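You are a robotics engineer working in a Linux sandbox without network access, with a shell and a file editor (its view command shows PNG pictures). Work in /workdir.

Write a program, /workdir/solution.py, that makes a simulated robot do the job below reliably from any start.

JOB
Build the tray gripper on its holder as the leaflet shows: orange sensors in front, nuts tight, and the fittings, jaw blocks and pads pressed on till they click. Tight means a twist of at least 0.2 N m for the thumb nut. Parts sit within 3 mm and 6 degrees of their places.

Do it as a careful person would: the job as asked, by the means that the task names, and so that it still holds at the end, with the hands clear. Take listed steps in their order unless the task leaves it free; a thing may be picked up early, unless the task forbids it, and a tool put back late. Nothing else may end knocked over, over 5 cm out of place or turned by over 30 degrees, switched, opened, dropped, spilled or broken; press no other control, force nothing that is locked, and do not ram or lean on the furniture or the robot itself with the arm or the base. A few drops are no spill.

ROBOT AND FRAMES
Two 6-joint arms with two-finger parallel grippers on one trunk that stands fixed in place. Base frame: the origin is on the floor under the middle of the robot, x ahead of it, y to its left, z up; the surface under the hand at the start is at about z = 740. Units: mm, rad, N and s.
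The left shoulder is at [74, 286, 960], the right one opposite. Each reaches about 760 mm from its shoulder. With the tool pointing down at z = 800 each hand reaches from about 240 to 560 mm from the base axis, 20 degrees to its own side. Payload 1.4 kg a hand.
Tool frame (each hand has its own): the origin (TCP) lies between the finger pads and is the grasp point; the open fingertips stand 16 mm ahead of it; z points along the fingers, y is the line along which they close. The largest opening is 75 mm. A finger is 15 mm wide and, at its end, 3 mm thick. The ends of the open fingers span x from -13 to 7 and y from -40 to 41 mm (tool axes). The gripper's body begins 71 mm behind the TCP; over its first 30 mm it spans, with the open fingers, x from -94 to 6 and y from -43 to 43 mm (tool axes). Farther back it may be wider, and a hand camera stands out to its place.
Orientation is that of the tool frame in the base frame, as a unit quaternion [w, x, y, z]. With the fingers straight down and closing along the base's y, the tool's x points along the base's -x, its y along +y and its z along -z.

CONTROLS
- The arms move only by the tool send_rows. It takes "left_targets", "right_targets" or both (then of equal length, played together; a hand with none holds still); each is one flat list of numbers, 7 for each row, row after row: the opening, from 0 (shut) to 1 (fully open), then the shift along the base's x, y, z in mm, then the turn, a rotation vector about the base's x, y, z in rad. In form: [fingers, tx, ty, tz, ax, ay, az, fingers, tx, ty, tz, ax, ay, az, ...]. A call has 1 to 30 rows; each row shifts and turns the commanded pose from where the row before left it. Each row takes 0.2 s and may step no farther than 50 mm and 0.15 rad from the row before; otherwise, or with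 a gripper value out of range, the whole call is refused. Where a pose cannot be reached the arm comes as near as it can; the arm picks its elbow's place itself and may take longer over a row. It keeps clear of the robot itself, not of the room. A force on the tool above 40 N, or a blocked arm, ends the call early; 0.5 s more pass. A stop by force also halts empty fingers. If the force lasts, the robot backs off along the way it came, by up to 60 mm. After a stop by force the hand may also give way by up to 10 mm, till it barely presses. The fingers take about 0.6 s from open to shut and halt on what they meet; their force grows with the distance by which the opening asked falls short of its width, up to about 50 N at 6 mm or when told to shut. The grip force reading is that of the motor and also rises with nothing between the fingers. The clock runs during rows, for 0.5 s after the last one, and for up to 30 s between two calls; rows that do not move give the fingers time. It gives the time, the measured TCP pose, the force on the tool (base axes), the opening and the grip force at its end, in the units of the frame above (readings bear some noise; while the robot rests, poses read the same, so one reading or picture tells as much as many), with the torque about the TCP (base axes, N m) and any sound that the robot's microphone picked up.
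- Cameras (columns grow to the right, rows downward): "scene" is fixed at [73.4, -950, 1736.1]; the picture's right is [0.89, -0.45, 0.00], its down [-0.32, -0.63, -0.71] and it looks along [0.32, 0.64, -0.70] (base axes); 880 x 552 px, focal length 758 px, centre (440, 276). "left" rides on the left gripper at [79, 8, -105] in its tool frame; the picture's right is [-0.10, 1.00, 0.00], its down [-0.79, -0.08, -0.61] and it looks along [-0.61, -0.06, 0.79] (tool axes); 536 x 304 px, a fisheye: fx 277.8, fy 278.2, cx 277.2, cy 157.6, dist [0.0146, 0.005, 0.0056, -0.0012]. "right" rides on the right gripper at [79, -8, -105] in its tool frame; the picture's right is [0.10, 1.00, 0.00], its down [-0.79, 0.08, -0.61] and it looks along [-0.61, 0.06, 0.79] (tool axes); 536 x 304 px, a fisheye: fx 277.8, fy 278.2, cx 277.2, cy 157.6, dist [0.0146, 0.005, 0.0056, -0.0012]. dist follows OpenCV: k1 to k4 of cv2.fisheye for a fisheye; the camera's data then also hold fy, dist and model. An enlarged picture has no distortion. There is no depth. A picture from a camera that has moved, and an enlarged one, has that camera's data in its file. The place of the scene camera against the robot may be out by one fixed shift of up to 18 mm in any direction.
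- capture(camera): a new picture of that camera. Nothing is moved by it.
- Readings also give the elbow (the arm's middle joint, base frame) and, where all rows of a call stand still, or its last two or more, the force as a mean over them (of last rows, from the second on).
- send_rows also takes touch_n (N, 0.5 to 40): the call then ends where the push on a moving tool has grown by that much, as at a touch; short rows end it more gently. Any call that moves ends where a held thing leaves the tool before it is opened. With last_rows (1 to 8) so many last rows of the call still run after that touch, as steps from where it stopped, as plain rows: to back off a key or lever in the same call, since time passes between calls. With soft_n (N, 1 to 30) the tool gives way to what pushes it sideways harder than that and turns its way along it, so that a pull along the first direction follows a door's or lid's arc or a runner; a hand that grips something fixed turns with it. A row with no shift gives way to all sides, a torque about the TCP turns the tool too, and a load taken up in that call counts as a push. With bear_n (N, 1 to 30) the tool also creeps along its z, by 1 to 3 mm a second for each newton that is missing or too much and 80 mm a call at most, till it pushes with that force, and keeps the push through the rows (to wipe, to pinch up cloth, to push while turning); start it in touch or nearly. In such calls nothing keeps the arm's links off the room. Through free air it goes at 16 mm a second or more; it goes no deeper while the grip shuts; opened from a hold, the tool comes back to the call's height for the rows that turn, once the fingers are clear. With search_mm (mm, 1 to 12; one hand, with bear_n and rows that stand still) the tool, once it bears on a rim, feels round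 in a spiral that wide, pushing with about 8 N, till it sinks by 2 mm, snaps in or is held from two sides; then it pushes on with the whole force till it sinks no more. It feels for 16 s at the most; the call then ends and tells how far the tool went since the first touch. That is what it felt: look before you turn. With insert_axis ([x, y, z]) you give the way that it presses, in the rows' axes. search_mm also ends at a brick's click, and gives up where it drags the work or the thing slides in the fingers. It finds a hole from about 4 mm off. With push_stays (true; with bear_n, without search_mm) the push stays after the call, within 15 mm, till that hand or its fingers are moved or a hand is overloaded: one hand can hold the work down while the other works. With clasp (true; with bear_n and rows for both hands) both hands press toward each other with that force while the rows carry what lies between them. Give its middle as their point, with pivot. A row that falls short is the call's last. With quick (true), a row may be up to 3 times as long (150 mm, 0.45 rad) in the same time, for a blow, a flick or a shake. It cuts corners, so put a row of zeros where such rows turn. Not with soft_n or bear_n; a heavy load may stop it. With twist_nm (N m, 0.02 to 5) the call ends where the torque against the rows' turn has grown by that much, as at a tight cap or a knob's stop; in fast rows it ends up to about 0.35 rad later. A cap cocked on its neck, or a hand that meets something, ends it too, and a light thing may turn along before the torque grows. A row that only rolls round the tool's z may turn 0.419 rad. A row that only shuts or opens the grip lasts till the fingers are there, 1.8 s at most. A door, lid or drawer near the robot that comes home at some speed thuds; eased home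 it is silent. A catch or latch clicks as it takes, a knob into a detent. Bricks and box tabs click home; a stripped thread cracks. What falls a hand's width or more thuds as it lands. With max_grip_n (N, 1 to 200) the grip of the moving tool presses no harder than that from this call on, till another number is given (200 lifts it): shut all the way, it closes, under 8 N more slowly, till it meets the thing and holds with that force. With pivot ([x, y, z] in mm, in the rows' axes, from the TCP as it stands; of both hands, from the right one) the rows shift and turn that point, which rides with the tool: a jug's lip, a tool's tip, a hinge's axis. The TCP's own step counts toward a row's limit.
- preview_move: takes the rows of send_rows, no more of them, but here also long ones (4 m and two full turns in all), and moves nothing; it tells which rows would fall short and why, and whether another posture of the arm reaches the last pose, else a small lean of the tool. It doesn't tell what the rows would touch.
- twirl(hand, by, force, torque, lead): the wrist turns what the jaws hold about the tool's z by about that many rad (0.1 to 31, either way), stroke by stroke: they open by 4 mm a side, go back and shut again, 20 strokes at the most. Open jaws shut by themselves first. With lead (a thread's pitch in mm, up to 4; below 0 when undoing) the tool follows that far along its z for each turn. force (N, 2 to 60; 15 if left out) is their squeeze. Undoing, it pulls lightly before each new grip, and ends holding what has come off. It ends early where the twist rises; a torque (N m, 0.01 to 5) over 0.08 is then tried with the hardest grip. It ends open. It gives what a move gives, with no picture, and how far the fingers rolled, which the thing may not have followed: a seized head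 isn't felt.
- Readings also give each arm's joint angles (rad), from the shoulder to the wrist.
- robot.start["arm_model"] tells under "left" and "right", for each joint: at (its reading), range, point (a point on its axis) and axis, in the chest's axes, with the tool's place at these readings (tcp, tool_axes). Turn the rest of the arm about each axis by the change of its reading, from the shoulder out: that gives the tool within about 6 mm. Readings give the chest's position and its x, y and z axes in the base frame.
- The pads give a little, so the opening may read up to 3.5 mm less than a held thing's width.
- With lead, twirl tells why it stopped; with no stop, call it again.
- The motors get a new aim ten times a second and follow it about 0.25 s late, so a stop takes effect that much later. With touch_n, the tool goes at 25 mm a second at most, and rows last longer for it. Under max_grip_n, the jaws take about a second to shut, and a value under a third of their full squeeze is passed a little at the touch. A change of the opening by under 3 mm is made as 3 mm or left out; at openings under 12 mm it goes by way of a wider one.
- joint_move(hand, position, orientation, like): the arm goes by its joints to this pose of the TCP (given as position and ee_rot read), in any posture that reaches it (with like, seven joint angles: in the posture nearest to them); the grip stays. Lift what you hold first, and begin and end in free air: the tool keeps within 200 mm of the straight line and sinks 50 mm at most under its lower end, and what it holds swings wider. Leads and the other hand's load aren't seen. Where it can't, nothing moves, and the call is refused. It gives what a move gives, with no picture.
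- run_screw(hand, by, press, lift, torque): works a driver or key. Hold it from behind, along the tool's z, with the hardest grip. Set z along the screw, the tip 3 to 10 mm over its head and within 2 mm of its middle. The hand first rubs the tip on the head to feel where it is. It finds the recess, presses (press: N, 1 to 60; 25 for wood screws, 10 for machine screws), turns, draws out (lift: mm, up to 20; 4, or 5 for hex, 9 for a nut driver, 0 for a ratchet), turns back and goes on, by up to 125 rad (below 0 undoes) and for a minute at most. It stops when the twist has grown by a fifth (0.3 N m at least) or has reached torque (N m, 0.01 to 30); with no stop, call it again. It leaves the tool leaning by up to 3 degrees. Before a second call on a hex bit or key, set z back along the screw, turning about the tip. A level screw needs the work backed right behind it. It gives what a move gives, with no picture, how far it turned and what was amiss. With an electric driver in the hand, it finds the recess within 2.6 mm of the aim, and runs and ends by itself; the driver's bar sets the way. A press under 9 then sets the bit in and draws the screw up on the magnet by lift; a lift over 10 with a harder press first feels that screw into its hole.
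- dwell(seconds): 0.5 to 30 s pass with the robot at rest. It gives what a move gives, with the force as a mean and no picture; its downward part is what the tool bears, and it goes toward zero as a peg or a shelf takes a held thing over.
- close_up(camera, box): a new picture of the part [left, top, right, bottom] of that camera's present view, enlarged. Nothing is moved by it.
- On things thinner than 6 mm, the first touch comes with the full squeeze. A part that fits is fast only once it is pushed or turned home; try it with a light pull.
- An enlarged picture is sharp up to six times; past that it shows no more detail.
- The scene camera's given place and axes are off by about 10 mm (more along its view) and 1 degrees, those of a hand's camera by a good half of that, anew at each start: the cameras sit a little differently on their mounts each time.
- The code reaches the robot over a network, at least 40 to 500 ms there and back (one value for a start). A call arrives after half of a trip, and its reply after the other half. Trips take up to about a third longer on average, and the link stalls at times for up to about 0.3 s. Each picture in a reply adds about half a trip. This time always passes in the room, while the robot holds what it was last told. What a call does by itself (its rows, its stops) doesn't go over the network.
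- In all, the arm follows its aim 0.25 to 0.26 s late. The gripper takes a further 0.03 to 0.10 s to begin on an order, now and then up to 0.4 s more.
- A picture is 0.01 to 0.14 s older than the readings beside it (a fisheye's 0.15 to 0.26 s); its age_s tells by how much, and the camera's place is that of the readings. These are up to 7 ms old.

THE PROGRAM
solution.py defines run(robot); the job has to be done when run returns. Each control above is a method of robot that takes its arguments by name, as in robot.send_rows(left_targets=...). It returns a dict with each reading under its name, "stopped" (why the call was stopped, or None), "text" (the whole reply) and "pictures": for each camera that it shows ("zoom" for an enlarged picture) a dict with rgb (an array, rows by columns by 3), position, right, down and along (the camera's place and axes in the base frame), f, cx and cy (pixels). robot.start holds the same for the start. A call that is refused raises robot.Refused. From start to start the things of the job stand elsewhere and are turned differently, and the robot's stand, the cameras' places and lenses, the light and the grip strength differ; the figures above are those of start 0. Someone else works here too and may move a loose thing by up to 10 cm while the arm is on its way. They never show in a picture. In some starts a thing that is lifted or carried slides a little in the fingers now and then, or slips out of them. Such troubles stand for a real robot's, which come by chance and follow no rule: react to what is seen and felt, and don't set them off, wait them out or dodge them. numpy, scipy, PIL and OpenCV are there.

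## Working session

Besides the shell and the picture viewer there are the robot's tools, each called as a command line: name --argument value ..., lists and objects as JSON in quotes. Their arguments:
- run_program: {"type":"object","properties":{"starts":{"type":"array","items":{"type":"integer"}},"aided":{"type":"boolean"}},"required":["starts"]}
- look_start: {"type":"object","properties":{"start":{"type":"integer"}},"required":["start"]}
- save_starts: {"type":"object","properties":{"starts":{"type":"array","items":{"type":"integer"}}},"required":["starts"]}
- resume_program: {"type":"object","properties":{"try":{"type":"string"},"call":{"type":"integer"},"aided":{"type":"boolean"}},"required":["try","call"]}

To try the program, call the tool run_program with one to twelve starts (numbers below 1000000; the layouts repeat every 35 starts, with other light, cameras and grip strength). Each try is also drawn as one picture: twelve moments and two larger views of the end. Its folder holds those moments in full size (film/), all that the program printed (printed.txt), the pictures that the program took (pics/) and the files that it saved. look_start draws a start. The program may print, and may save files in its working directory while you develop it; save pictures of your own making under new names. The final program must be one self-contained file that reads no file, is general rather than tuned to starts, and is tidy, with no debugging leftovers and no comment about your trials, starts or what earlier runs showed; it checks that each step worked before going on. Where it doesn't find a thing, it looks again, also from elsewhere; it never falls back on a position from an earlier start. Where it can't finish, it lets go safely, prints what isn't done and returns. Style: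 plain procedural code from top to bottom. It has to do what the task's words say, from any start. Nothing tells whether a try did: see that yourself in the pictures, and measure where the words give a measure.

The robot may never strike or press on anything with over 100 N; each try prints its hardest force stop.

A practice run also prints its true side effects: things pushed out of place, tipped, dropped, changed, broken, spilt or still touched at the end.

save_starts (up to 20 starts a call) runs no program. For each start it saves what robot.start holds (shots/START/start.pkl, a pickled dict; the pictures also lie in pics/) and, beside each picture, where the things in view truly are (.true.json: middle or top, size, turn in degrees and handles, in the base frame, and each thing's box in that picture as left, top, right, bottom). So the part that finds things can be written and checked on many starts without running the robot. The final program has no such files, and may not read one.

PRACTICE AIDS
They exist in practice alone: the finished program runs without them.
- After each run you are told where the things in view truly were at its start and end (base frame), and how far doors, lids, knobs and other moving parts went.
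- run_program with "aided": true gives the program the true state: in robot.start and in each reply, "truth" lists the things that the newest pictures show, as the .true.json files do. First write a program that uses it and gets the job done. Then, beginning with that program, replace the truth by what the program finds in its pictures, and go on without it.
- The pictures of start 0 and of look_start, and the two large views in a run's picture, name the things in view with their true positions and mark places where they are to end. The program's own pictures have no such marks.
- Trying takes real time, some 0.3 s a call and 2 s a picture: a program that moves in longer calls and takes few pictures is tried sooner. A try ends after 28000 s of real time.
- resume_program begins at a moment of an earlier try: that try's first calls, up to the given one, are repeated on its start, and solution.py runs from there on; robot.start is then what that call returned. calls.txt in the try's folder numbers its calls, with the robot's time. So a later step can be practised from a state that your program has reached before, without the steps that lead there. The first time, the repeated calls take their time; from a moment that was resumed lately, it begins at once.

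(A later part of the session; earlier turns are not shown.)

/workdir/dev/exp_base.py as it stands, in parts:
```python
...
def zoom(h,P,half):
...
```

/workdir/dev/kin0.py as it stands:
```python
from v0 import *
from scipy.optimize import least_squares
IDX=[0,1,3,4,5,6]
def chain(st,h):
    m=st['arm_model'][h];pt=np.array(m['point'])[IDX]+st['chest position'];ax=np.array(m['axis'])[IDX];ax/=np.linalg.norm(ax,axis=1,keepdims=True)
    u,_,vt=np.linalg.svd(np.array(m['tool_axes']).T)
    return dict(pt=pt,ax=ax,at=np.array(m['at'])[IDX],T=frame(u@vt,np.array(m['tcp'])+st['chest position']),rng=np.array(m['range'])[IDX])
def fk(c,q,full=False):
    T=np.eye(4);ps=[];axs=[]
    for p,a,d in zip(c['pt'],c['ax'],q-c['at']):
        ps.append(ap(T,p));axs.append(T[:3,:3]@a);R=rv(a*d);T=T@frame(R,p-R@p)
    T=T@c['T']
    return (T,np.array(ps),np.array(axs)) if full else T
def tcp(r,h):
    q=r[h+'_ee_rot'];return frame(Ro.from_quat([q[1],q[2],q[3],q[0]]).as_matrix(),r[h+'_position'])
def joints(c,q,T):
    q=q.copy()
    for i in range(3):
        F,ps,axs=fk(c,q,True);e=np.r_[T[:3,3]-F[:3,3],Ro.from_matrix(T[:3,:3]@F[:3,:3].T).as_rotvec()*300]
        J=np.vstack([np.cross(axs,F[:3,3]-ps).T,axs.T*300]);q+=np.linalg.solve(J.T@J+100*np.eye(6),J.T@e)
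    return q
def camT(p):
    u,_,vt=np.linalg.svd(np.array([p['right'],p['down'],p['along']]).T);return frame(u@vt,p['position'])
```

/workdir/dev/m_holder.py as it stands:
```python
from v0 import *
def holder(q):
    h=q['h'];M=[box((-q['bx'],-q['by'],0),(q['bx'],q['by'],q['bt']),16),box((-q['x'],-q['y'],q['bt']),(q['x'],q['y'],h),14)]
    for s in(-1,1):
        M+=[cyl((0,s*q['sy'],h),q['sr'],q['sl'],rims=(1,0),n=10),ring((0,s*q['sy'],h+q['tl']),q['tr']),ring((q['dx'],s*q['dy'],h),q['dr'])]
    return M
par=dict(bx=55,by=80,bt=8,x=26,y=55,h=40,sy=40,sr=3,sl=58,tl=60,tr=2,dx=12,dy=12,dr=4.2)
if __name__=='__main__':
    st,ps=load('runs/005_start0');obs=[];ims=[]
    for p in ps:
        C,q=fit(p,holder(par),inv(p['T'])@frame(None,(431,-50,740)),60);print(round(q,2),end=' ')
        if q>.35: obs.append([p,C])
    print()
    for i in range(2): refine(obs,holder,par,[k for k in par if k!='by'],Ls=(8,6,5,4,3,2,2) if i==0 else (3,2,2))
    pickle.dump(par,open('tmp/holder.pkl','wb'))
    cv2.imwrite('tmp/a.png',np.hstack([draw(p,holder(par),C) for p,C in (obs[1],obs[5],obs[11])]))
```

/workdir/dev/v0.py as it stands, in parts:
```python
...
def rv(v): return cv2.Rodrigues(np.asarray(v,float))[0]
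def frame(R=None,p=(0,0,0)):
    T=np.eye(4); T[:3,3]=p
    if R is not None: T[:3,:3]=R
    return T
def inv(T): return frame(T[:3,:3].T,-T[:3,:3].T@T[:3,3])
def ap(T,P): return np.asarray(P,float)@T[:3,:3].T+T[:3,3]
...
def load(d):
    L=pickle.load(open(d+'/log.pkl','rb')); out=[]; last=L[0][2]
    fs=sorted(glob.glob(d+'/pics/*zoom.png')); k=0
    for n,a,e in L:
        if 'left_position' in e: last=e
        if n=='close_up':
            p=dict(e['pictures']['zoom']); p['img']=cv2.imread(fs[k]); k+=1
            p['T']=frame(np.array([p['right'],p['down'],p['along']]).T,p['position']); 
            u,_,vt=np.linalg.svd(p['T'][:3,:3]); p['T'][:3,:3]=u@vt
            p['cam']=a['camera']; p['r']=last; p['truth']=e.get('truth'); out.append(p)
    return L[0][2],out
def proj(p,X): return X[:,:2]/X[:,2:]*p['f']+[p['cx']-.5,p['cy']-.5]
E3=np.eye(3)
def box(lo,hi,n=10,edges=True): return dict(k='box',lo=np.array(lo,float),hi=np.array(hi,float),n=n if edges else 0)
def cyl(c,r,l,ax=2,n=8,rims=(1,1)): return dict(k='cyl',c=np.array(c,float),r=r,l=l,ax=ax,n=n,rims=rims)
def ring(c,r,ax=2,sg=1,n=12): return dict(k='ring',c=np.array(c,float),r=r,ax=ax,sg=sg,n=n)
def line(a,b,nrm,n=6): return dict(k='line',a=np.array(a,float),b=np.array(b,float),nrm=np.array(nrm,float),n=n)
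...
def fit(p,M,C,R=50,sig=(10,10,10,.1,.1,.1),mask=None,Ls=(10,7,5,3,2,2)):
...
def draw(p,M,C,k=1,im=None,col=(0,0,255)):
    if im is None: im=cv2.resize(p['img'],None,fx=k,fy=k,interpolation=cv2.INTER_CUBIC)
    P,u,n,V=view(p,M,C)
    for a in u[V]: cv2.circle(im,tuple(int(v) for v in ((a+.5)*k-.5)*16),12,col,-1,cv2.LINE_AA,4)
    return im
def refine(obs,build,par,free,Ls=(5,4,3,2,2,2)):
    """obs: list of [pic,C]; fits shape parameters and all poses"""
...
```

run_program --starts '[3,15,12]' --aided true

```text
start 3: the program ran to its end; ended at 188 s after 148 calls; force stops 0; side effects: none; picture: runs/006_start3/film.png
truly, at the start (base frame, mm): adapter plate middle [344.0, 410.0, 745.0], turned -93.0 degrees; gripper head middle [367.0, 258.0, 760.0], turned -171.0 degrees; dowel pin middle [628.0, -161.0, 755.0], turned -6.0 degrees; finger plate middle [490.0, -143.0, 799.0], turned -90.0 degrees; lock pin middle [435.0, -274.0, 764.0], turned 90.0 degrees; tray sensor middle [301.0, -254.0, 768.0], turned -90.0 degrees; rubber buffer middle [588.0, -4.0, 757.0], turned -121.0 degrees; dowel pin middle [512.0, -288.0, 755.0], turned -174.0 degrees; finger plate middle [490.0, -186.0, 799.0], turned -90.0 degrees; lock pin middle [435.0, -326.0, 764.0], turned 90.0 degrees; tray sensor middle [349.0, -254.0, 768.0], turned -90.0 degrees; rubber buffer middle [554.0, -86.0, 756.0], turned 79.0 degrees; thumb nut middle [258.0, 159.0, 747.0], turned 36.0 degrees; air fitting middle [301.0, -206.0, 763.0], turned -90.0 degrees; jaw block middle [593.0, 206.0, 752.0], turned -7.0 degrees; finger pad middle [582.0, -283.0, 749.0], turned -97.0 degrees
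truly, at the end (base frame, mm): adapter plate middle [344.0, 410.0, 745.0], turned -93.0 degrees; gripper head middle [367.0, 258.0, 760.0], turned -171.0 degrees; dowel pin middle [628.0, -161.0, 755.0], turned -6.0 degrees; finger plate middle [490.0, -143.0, 799.0], turned -90.0 degrees; lock pin middle [435.0, -274.0, 764.0], turned 90.0 degrees; tray sensor middle [301.0, -254.0, 768.0], turned -90.0 degrees; rubber buffer middle [588.0, -4.0, 757.0], turned -121.0 degrees; dowel pin middle [512.0, -288.0, 755.0], turned -174.0 degrees; finger plate middle [490.0, -186.0, 799.0], turned -90.0 degrees; lock pin middle [435.0, -326.0, 764.0], turned 90.0 degrees; tray sensor middle [349.0, -254.0, 768.0], turned -90.0 degrees; rubber buffer middle [554.0, -86.0, 756.0], turned 79.0 degrees; thumb nut middle [258.0, 159.0, 747.0], turned 36.0 degrees; air fitting middle [301.0, -206.0, 763.0], turned -90.0 degrees; jaw block middle [593.0, 206.0, 752.0], turned -7.0 degrees; finger pad middle [582.0, -283.0, 749.0], turned -97.0 degrees
off right [536.4307018  -32.91006111 880.        ] [539.8 -30.4 884.8] None
off right [ 532.498769   -284.61210906  808.57471808] [ 528.7 -289.1  805.3] None

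start 15: the program ran to its end; ended at 34 s after 26 calls; force stops 0; side effects: none; picture: runs/006_start15/film.png
truly, at the start (base frame, mm): adapter plate middle [558.0, -17.0, 745.0], turned 66.0 degrees; gripper head middle [344.0, 273.0, 760.0], turned -93.0 degrees; dowel pin middle [229.0, 66.0, 755.0], turned -61.0 degrees; finger plate middle [490.0, -193.0, 799.0], turned -90.0 degrees; lock pin middle [435.0, -324.0, 764.0], turned 90.0 degrees; tray sensor middle [301.0, -304.0, 768.0], turned -90.0 degrees; rubber buffer middle [721.0, -395.0, 757.0], turned -27.0 degrees; dowel pin middle [278.0, -436.0, 755.0], turned -24.0 degrees; finger plate middle [490.0, -237.0, 799.0], turned -90.0 degrees; lock pin middle [435.0, -376.0, 764.0], turned 90.0 degrees; tray sensor middle [349.0, -304.0, 768.0], turned -90.0 degrees; rubber buffer middle [340.0, -436.0, 756.0], turned -14.0 degrees; thumb nut middle [322.0, 122.0, 747.0], turned -136.0 degrees; air fitting middle [301.0, -256.0, 763.0], turned -90.0 degrees; jaw block middle [439.0, 150.0, 752.0], turned 140.0 degrees; finger pad middle [594.0, -268.0, 749.0], turned -157.0 degrees
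truly, at the end (base frame, mm): adapter plate middle [558.0, -17.0, 745.0], turned 66.0 degrees; gripper head middle [344.0, 273.0, 760.0], turned -93.0 degrees; dowel pin middle [229.0, 66.0, 755.0], turned -61.0 degrees; finger plate middle [490.0, -193.0, 799.0], turned -90.0 degrees; lock pin middle [435.0, -324.0, 764.0], turned 90.0 degrees; tray sensor middle [301.0, -304.0, 768.0], turned -90.0 degrees; rubber buffer middle [721.0, -395.0, 757.0], turned -27.0 degrees; dowel pin middle [278.0, -436.0, 755.0], turned -24.0 degrees; finger plate middle [490.0, -237.0, 799.0], turned -90.0 degrees; lock pin middle [435.0, -376.0, 764.0], turned 90.0 degrees; tray sensor middle [349.0, -304.0, 768.0], turned -90.0 degrees; rubber buffer middle [340.0, -436.0, 756.0], turned -14.0 degrees; thumb nut middle [322.0, 122.0, 747.0], turned -136.0 degrees; air fitting middle [301.0, -256.0, 763.0], turned -90.0 degrees; jaw block middle [439.0, 150.0, 752.0], turned 140.0 degrees; finger pad middle [594.0, -268.0, 749.0], turned -157.0 degrees

start 12: the program ran to its end; ended at 251 s after 150 calls; force stops 0; side effects: none; picture: runs/006_start12/film.png
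truly, at the start (base frame, mm): adapter plate middle [402.0, 235.0, 745.0], turned 87.0 degrees; gripper head middle [291.0, 289.0, 760.0], turned -68.0 degrees; dowel pin middle [509.0, -94.0, 755.0], turned -59.0 degrees; finger plate middle [490.0, -193.0, 799.0], turned -90.0 degrees; lock pin middle [435.0, -324.0, 764.0], turned 90.0 degrees; tray sensor middle [301.0, -304.0, 768.0], turned -90.0 degrees; rubber buffer middle [272.0, -420.0, 757.0], turned -159.0 degrees; dowel pin middle [559.0, -23.0, 755.0], turned 143.0 degrees; finger plate middle [490.0, -236.0, 799.0], turned -90.0 degrees; lock pin middle [435.0, -376.0, 764.0], turned 90.0 degrees; tray sensor middle [349.0, -304.0, 768.0], turned -90.0 degrees; rubber buffer middle [591.0, -143.0, 756.0], turned 108.0 degrees; thumb nut middle [276.0, 54.0, 747.0], turned 56.0 degrees; air fitting middle [301.0, -256.0, 763.0], turned -90.0 degrees; jaw block middle [510.0, 85.0, 752.0], turned 36.0 degrees; finger pad middle [611.0, -263.0, 749.0], turned -77.0 degrees
truly, at the end (base frame, mm): adapter plate middle [402.0, 235.0, 745.0], turned 87.0 degrees; gripper head middle [291.0, 289.0, 760.0], turned -68.0 degrees; dowel pin middle [509.0, -94.0, 755.0], turned -59.0 degrees; finger plate middle [490.0, -193.0, 799.0], turned -90.0 degrees; lock pin middle [435.0, -324.0, 764.0], turned 90.0 degrees; tray sensor middle [301.0, -304.0, 768.0], turned -90.0 degrees; rubber buffer middle [272.0, -420.0, 757.0], turned -159.0 degrees; dowel pin middle [559.0, -23.0, 755.0], turned 143.0 degrees; finger plate middle [490.0, -236.0, 799.0], turned -90.0 degrees; lock pin middle [435.0, -376.0, 764.0], turned 90.0 degrees; tray sensor middle [349.0, -304.0, 768.0], turned -90.0 degrees;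 rubber buffer middle [591.0, -143.0, 756.0], turned 108.0 degrees; thumb nut middle [276.0, 54.0, 747.0], turned 56.0 degrees; air fitting middle [301.0, -256.0, 763.0], turned -90.0 degrees; jaw block middle [510.0, 85.0, 752.0], turned 36.0 degrees; finger pad middle [611.0, -263.0, 749.0], turned -77.0 degrees
off left [209.37216264 292.88703987 880.        ] [238.3 290.  880.2] None
off left [209.37216264 292.88703987 858.29828483] [237.5 290.6 879.8] None
off left [240.99611928 224.36390464 858.29828483] [237.4 290.6 879.7] None
off left [330, 300, 990] [329.6 295.  990.3] None
```

```bash
cd /workdir; cat > dev/mont.py <<'E'
import sys,cv2,glob,numpy as np
def mont(ims,cols,size,out,labels=None):
    T=[]
    for i,m in enumerate(ims):
        k=size/max(m.shape[:2]); m=cv2.resize(m,None,fx=k,fy=k,interpolation=cv2.INTER_AREA if k<1 else cv2.INTER_CUBIC)
        cv2.putText(m,str(labels[i] if labels else i),(3,16),0,.55,(0,255,255),1,cv2.LINE_AA); T.append(m)
    h=max(m.shape[0] for m in T); T=[cv2.copyMakeBorder(m,0,h-m.shape[0],0,size-m.shape[1],0) for m in T]
    T+=[T[0]*0]*(-len(T)%cols)
    cv2.imwrite(out,np.vstack([np.hstack(T[i:i+cols]) for i in range(0,len(T),cols)]))
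if __name__=='__main__':
    fs=sorted(glob.glob(sys.argv[1]+'/pics/*zoom.png')); idx=list(eval(sys.argv[2])) if sys.argv[2]!='all' else list(range(len(fs)))
    print(len(fs)); mont([cv2.imread(fs[i]) for i in idx],int(sys.argv[3]),int(sys.argv[4]),'tmp/a.png',idx)
E
python3 dev/mont.py runs/006_start15 all 4 440; cp tmp/a.png tmp/b.png; python3 dev/mont.py runs/006_start3 all 10 160
```

```text
16
48
```

View /workdir/tmp/b.png

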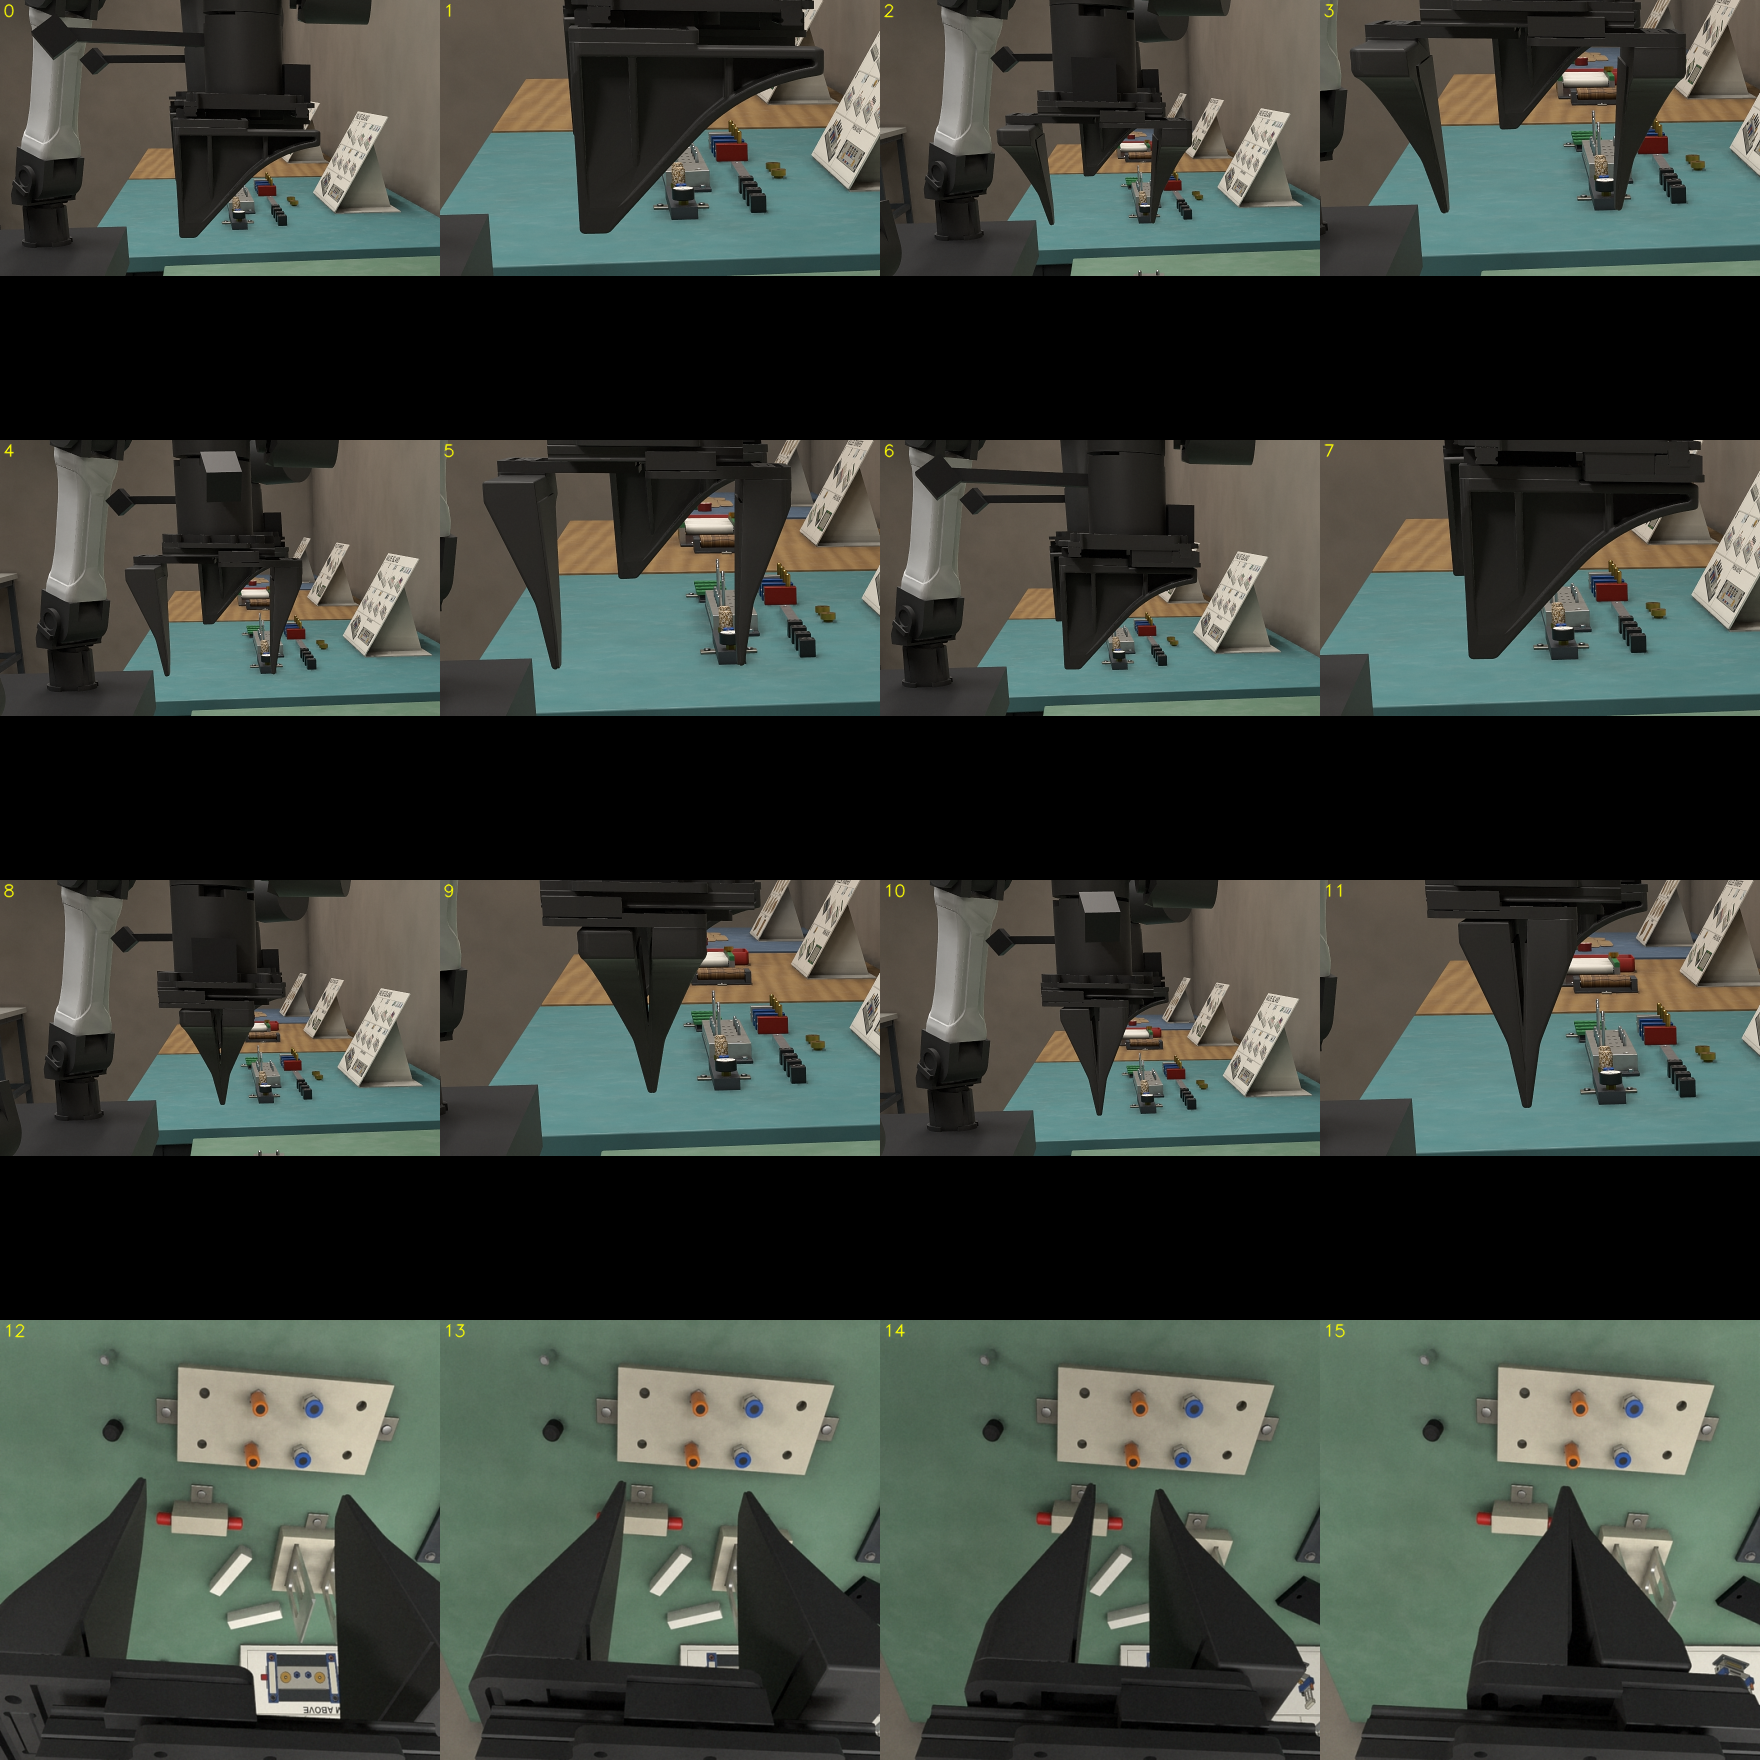

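View /workdir/tmp/a.png

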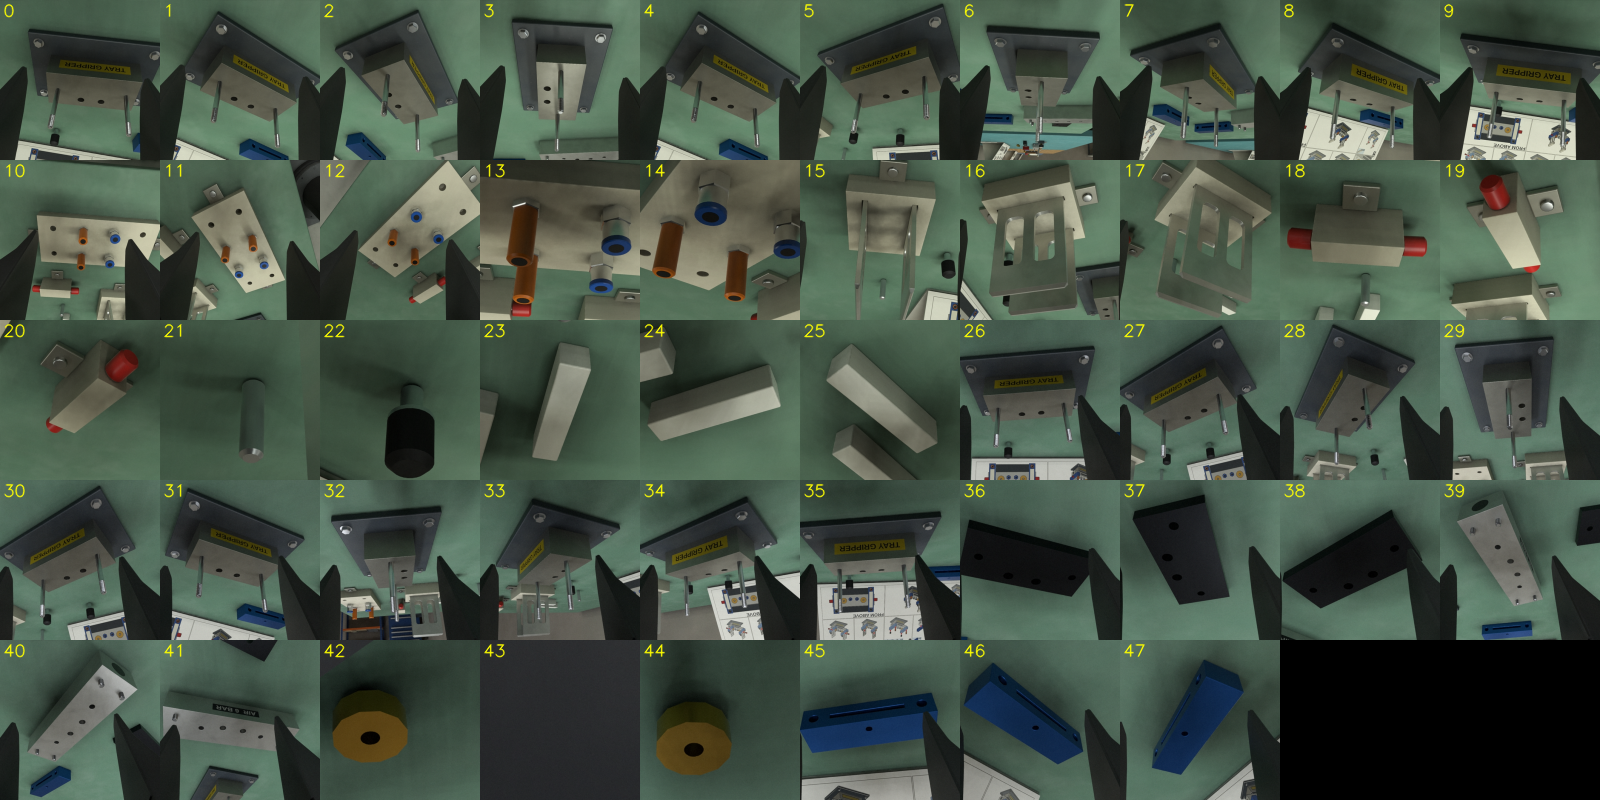

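```bash
cd /workdir; cat > dev/m_grip.py <<'E'
from kin0 import *
st,ps=load('runs/006_start15')
def rect(p,o,a,b,ra,rb,k):
    T=inv(p['T'])@tcp(p['r'],'right')
    A,B=np.meshgrid(np.arange(ra[0],ra[1],1/k),np.arange(rb[0],rb[1],1/k))
    P=np.array(o)+A.reshape(-1,1)*E3[a]+B.reshape(-1,1)*E3[b];u=proj(p,ap(T,P)).reshape(*A.shape,2).astype(np.float32)
    im=cv2.remap(p['img'],u[...,0],u[...,1],cv2.INTER_CUBIC);im=(255*(im/255.)**.55).astype(np.uint8)
    g=10 if k>3 else 20
    for x in range(ra[0],ra[1],g): cv2.line(im,(int((x-ra[0])*k),0),(int((x-ra[0])*k),2000),(0,0,255) if x==0 else (0,150,150),1);cv2.putText(im,str(x),(int((x-ra[0])*k),10),0,.35,(255,255,255))
    for x in range(rb[0],rb[1],g): cv2.line(im,(0,int((x-rb[0])*k)),(2000,int((x-rb[0])*k)),(0,0,255) if x==0 else (0,150,150),1);cv2.putText(im,str(x),(0,int((x-rb[0])*k)),0,.35,(255,255,255))
    return im
a=rect(ps[7],(0,-5,0),0,2,(-110,20),(-100,30),4.5);b=rect(ps[11],(5,0,0),1,2,(-60,60),(-100,30),4.5);c=rect(ps[6],(0,0,0),0,2,(-140,160),(-260,30),2.018)
h=min(len(a),len(c));cv2.imwrite('tmp/a.png',np.hstack([a[:h],b[:h],c[:h]]))
for i in(7,11): print(ap(inv(tcp(ps[i]['r'],'right')),ps[i]['position']))
print(ap(inv(tcp(ps[12]['r'],'right')),ps[12]['position']))
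E
python3 dev/m_grip.py
```

```text
[   5.06313633 -632.98408167 -101.53421592]
[ 632.69664502   -2.37197062 -102.89329004]
[  79.43761157   -6.99215205 -104.62727024]
```

View /workdir/tmp/a.png

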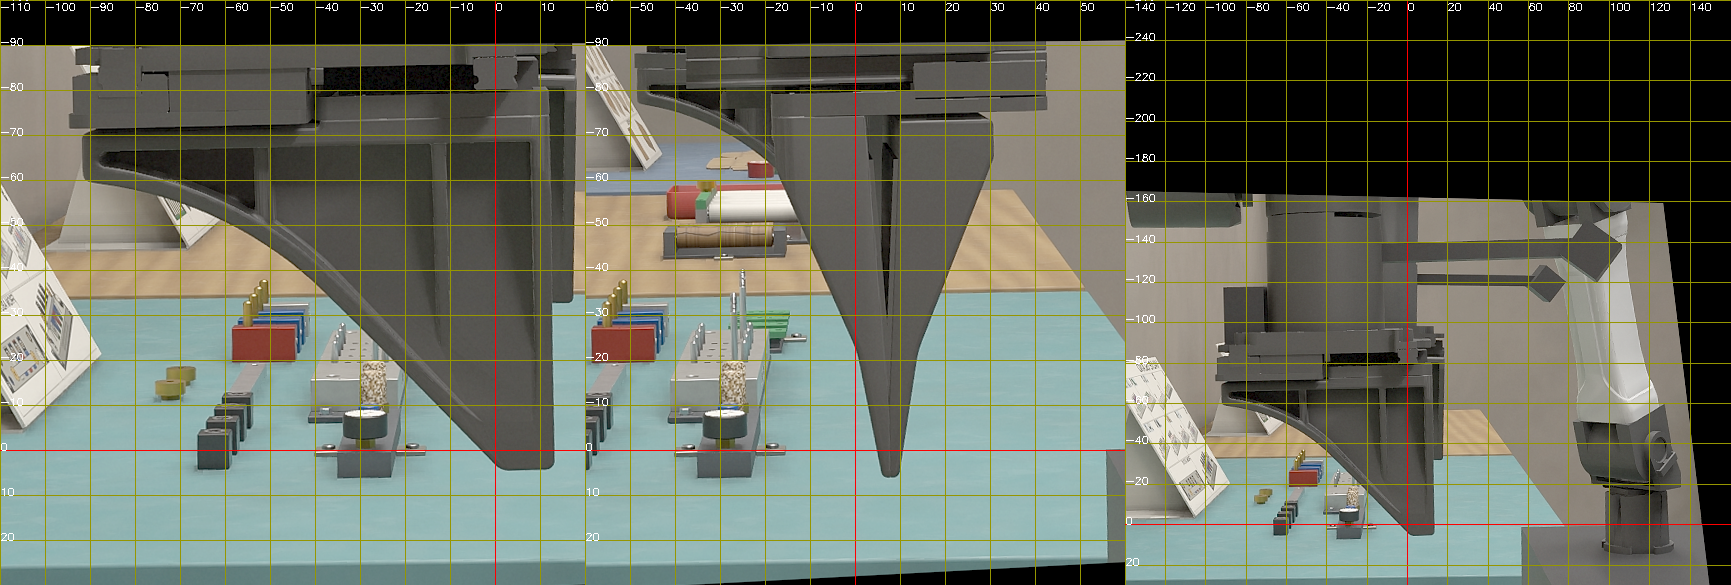

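```bash
cd /workdir
python3 dev/mont.py runs/006_start3 "[13,16,19,21,22,41,42,45]" 4 420
```

```text
48
```

View /workdir/tmp/a.png

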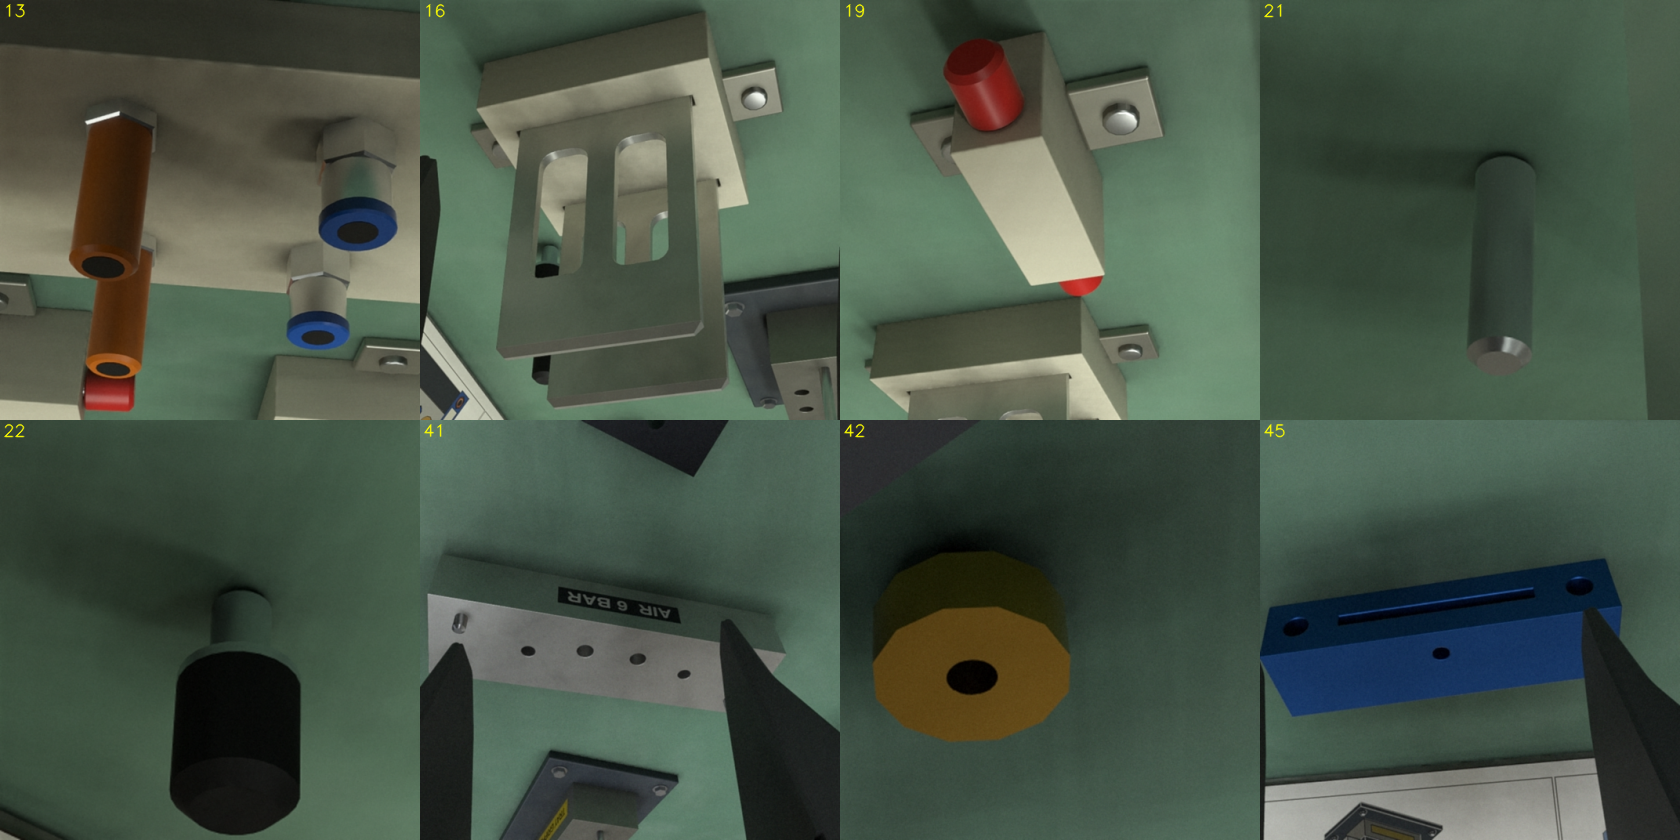

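```bash
cd /workdir; cat > dev/m_parts.py <<'E'
from kin0 import *
from mont import mont
from m_holder import holder
import sys
def head(q):
    h=q['h'];M=[box((-q['x'],-90,0),(q['x'],90,h),14)]
    for s in(-1,1):
        M+=[ring((0,s*q['sy'],h),q['sr']),ring((q['px'],s*q['py'],h),q['pr'])]
        for t in(-1,1): M+=[cyl((t*q['jx'],s*q['jy'],h),q['jr'],q['jl'],n=4,rims=(1,0)),ring((t*q['jx'],s*q['jy'],h+q['jt']+.3),q['jtr'],n=8)]
    return M
def adapter(q):
    M=[box((-q['x'],-55,0),(q['x'],55,q['h']),12)]
    for s in(-1,1): M+=[ring((0,s*q['sy'],q['h']),q['sr']),ring((q['dx'],s*q['dy'],q['h']),q['dr'])]
    return M
def jaw(q):
    h=q['h'];M=[box((-58,-q['y'],0),(58,q['y'],h),12)]
    for s in(-1,1): M+=[ring((s*q['hx'],0,h),q['hr']),ring((0,s*q['y'],q['lz']),q['lr'],1,s),ring((s*q['jx'],0,0),q['jr'],2,-1),line((-q['sx'],s*q['sy'],h),(q['sx'],s*q['sy'],h),(0,0,1),10),line((s*q['sx'],-q['sy'],h),(s*q['sx'],q['sy'],h),(0,0,1),3)]
    return M
def pad(q): return [box((-37,-q['y'],0),(37,q['y'],q['h']),12)]
def rack(q):
    h=q['h'];M=[box((-q['x'],-q['y'],0),(q['x'],q['y'],h),14)]
    for s in(-1,1):
        M+=[ring((s*24,t*72,h),q['hr']) for t in(-1,1)]
        M+=[cyl((s*24,-24,h+6),q['sr'],q['sl']-6,rims=(0,1)),ring((s*24,-24,h+q['st']),q['sd']),cyl((s*24,24,h+q['f0']),q['fr'],q['f1']-q['f0']),ring((s*24,24,h+q['ft']),q['fd']),cyl((s*24,24,h+10),q['br'],7,rims=(0,0))]
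    return M
def stand(q):
    h=q['h'];M=[box((-q['x'],-q['y'],0),(q['x'],q['y'],h),12)]
    return M
def plate(q):
    M=[box((-32,-q['t'],20),(32,q['t'],110),12)]
    for f in(-1,1):
        for s in(-1,1):
            y=f*q['t'];n=(0,f,0)
            M+=[line((s*x,y,q['z0']+6),(s*x,y,q['z1']-6),n,8) for x in(q['x0'],q['x1'])]+[line((s*(q['x0']+6),y,z),(s*(q['x1']-6),y,z),n,3) for z in(q['z0'],q['z1'])]
    return M
def block(q):
    M=[box((-q['x'],-q['y'],0),(q['x'],q['y'],q['h']),10),cyl((0,q['y'],q['z']),q['r'],q['e']-q['y'],1,rims=(0,1)),cyl((0,-q['e'],q['z']),q['r'],q['e']-q['y'],1,rims=(1,0))]
    return M
def dowel(q): return [cyl((0,0,0),4,q['l'],n=14),ring((0,0,q['t']),q['tr'])]
def buffer(q): return [cyl((0,0,0),q['r'],q['z'],rims=(1,0)),cyl((0,0,q['z']),8,q['z2']-q['z']),cyl((0,0,q['z2']),8,q['z3']-q['z2'],rims=(0,1)),ring((0,0,33),q['tr'])]
def nut(q): return [cyl((0,0,q['z']),12.75,15-q['z']),ring((0,0,15),q['r'])]
def yaw(a): return rv([0,0,np.radians(a)])
D={'head':(head,dict(x=26,h=32,sy=42,sr=3.5,px=-6,py=13.5,pr=4.2,jx=16,jy=72,jr=3,jl=7,jt=9,jtr=1.8),'gripper head'),
'adapter':(adapter,dict(x=26,h=10,sy=42,sr=3.5,dx=15,dy=13,dr=4.3),'adapter plate'),
'jaw':(jaw,dict(y=12,h=32,hx=47,hr=4.2,lz=18,lr=3,jx=16,jr=3.2,sx=32.5,sy=2.5),'jaw block'),
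'pad':(pad,dict(y=8,h=19),'finger pad'),'dowel':(dowel,dict(l=29,t=31,tr=2.4),'dowel pin'),
'buffer':(buffer,dict(r=4,z=14,z2=15.5,z3=30.5,tr=6),'rubber buffer'),'nut':(nut,dict(z=4,r=3.4),'thumb nut'),
'rack':(rack,dict(x=46,y=96,h=18,hr=4.2,sr=6,sl=32,st=34,sd=3.5,f0=18,f1=21,ft=22,fr=7,fd=3.5,br=6.5),(24,24)),
'stand':(stand,dict(x=42,y=42,h=24),(189,89)),'plate':(plate,dict(t=2,x0=5,x1=23,z0=32,z1=84),(189,111)),'block':(block,dict(x=11,y=32,h=36,z=24,r=7,e=45),(134,-46)),
'holder':(holder,dict(bx=54.7,by=80,bt=8.5,x=27,y=55,h=40.6,sy=42,sr=2.9,sl=55,tl=58,tr=2,dx=15,dy=13,dr=4.2),(130,304))}
runs=[load('runs/006_start3'),load('runs/006_start12')]
ims=[];lab=[]
for name in sys.argv[1:]:
    b,par,who=D[name];obs=[]
    for st,ps in runs:
        s=np.min([t['centre'] for t in st['truth'] if t['name']=='tray sensor'],0)
        if isinstance(who,str):
            Ts=[]
            for t in st['truth']:
                if t['name']!=who: continue
                if t['tilt']>45: Ts+=[frame(yaw(t['yaw']+a)@rv([g*np.pi/2,0,0]),t['centre'])@frame(None,(0,0,-16)) for a in(0,90) for g in(-1,1)]
                else: Ts.append(frame(yaw(t['yaw']+90),[*t['centre'][:2],740]))
        else: Ts=[frame(None,(s[0]+who[0],s[1]+who[1],740+4*(name=='plate')))]
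        for p in ps:
            best=None
            for T in Ts:
                C=inv(p['T'])@T;X=ap(C,[[0,0,15]]);u=proj(p,X)[0]
                if X[0,2]<0 or np.abs(u-268).max()>130 or X[0,2]>330: continue
                try: C,q=fit(p,b(par),C,70,sig=(8,8,8,.04,.04,.06),Ls=(14,10,7,5,4,3,3))
                except Exception as e: continue
                if best is None or q>best[0]: best=(q,C)
            if best and best[0]>.3: obs.append([p,best[1]])
    print(name,len(obs),end=': ');refine(obs,b,par,[k for k in par if k!='by'],Ls=(12,10,8,6,5,4,3,3,2,2))
    for p,C in obs[:1]+obs[-1:]: ims.append(draw(p,b(par),C));lab.append(name)
mont(ims,6,290,'tmp/a.png',lab)
E
python3 dev/m_parts.py holder head adapter jaw pad dowel buffer nut rack stand plate block 2>&1 | grep -v Warn
```

```text
  return _methods._mean(a, axis=axis, dtype=dtype,
  ret = ret.dtype.type(ret / rcount)
holder 38: bx=54.93(0.01) bt=7.04(0.02) x=27.12(0.01) y=55.24(0.01) h=39.47(0.02) sy=42.22(0.01) sr=2.77(0.01) sl=55.00(15.81) tl=56.90(0.02) tr=0.30(0.02) dx=15.00(0.02) dy=13.05(0.02) dr=3.98(0.01) | in 0.73
head 6: x=26.03(0.02) h=31.73(0.07) sy=42.00(0.03) sr=3.35(0.02) px=-6.01(0.03) py=14.01(0.03) pr=4.12(0.02) jx=15.55(0.02) jy=72.95(0.03) jr=1.21(0.02) jl=7.00(15.81) jt=7.57(0.06) jtr=0.94(0.03) | in 0.7
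adapter 6: x=25.96(0.02) h=9.84(0.03) sy=42.04(0.02) sr=3.44(0.01) dx=15.00(0.03) dy=13.01(0.02) dr=4.30(0.01) | in 0.96
jaw 6: y=11.90(0.02) h=31.97(0.03) hx=47.14(0.04) hr=4.35(0.03) lz=17.37(0.08) lr=2.93(0.05) jx=15.50(0.08) jr=2.87(0.06) sx=32.59(0.05) sy=2.53(0.03) | in 0.73
pad 4: y=7.97(0.01) h=18.24(0.05) | in 0.76
dowel 4: l=29.20(0.13) t=30.54(0.13) tr=2.68(0.01) | in 0.77
buffer 4: r=4.06(0.01) z=13.79(0.03) z2=13.79(0.03) z3=30.08(0.04) tr=5.73(0.03) | in 0.67
nut 0: z=4.00(15.81) r=3.40(15.81) | in nan
rack 9: x=44.03(0.02) y=95.98(0.03) h=17.58(0.09) hr=4.39(0.02) sr=6.34(0.01) sl=33.19(0.03) st=34.36(0.03) sd=3.83(0.02) f0=19.17(0.04) f1=21.70(0.03) ft=22.34(0.03) fr=7.45(0.01) fd=3.87(0.02) br=6.88(0.01) | in 0.76
stand 6: x=42.96(10.53) y=41.02(10.05) h=23.82(5.84) | in 0.79
plate 6: t=2.00(0.02) x0=4.92(0.03) x1=23.24(0.03) z0=34.56(0.09) z1=84.34(0.09) | in 0.62
block 6: x=11.26(2.48) y=31.21(6.87) h=34.89(7.68) z=24.14(5.32) r=7.18(1.58) e=46.22(10.16) | in 0.63
```

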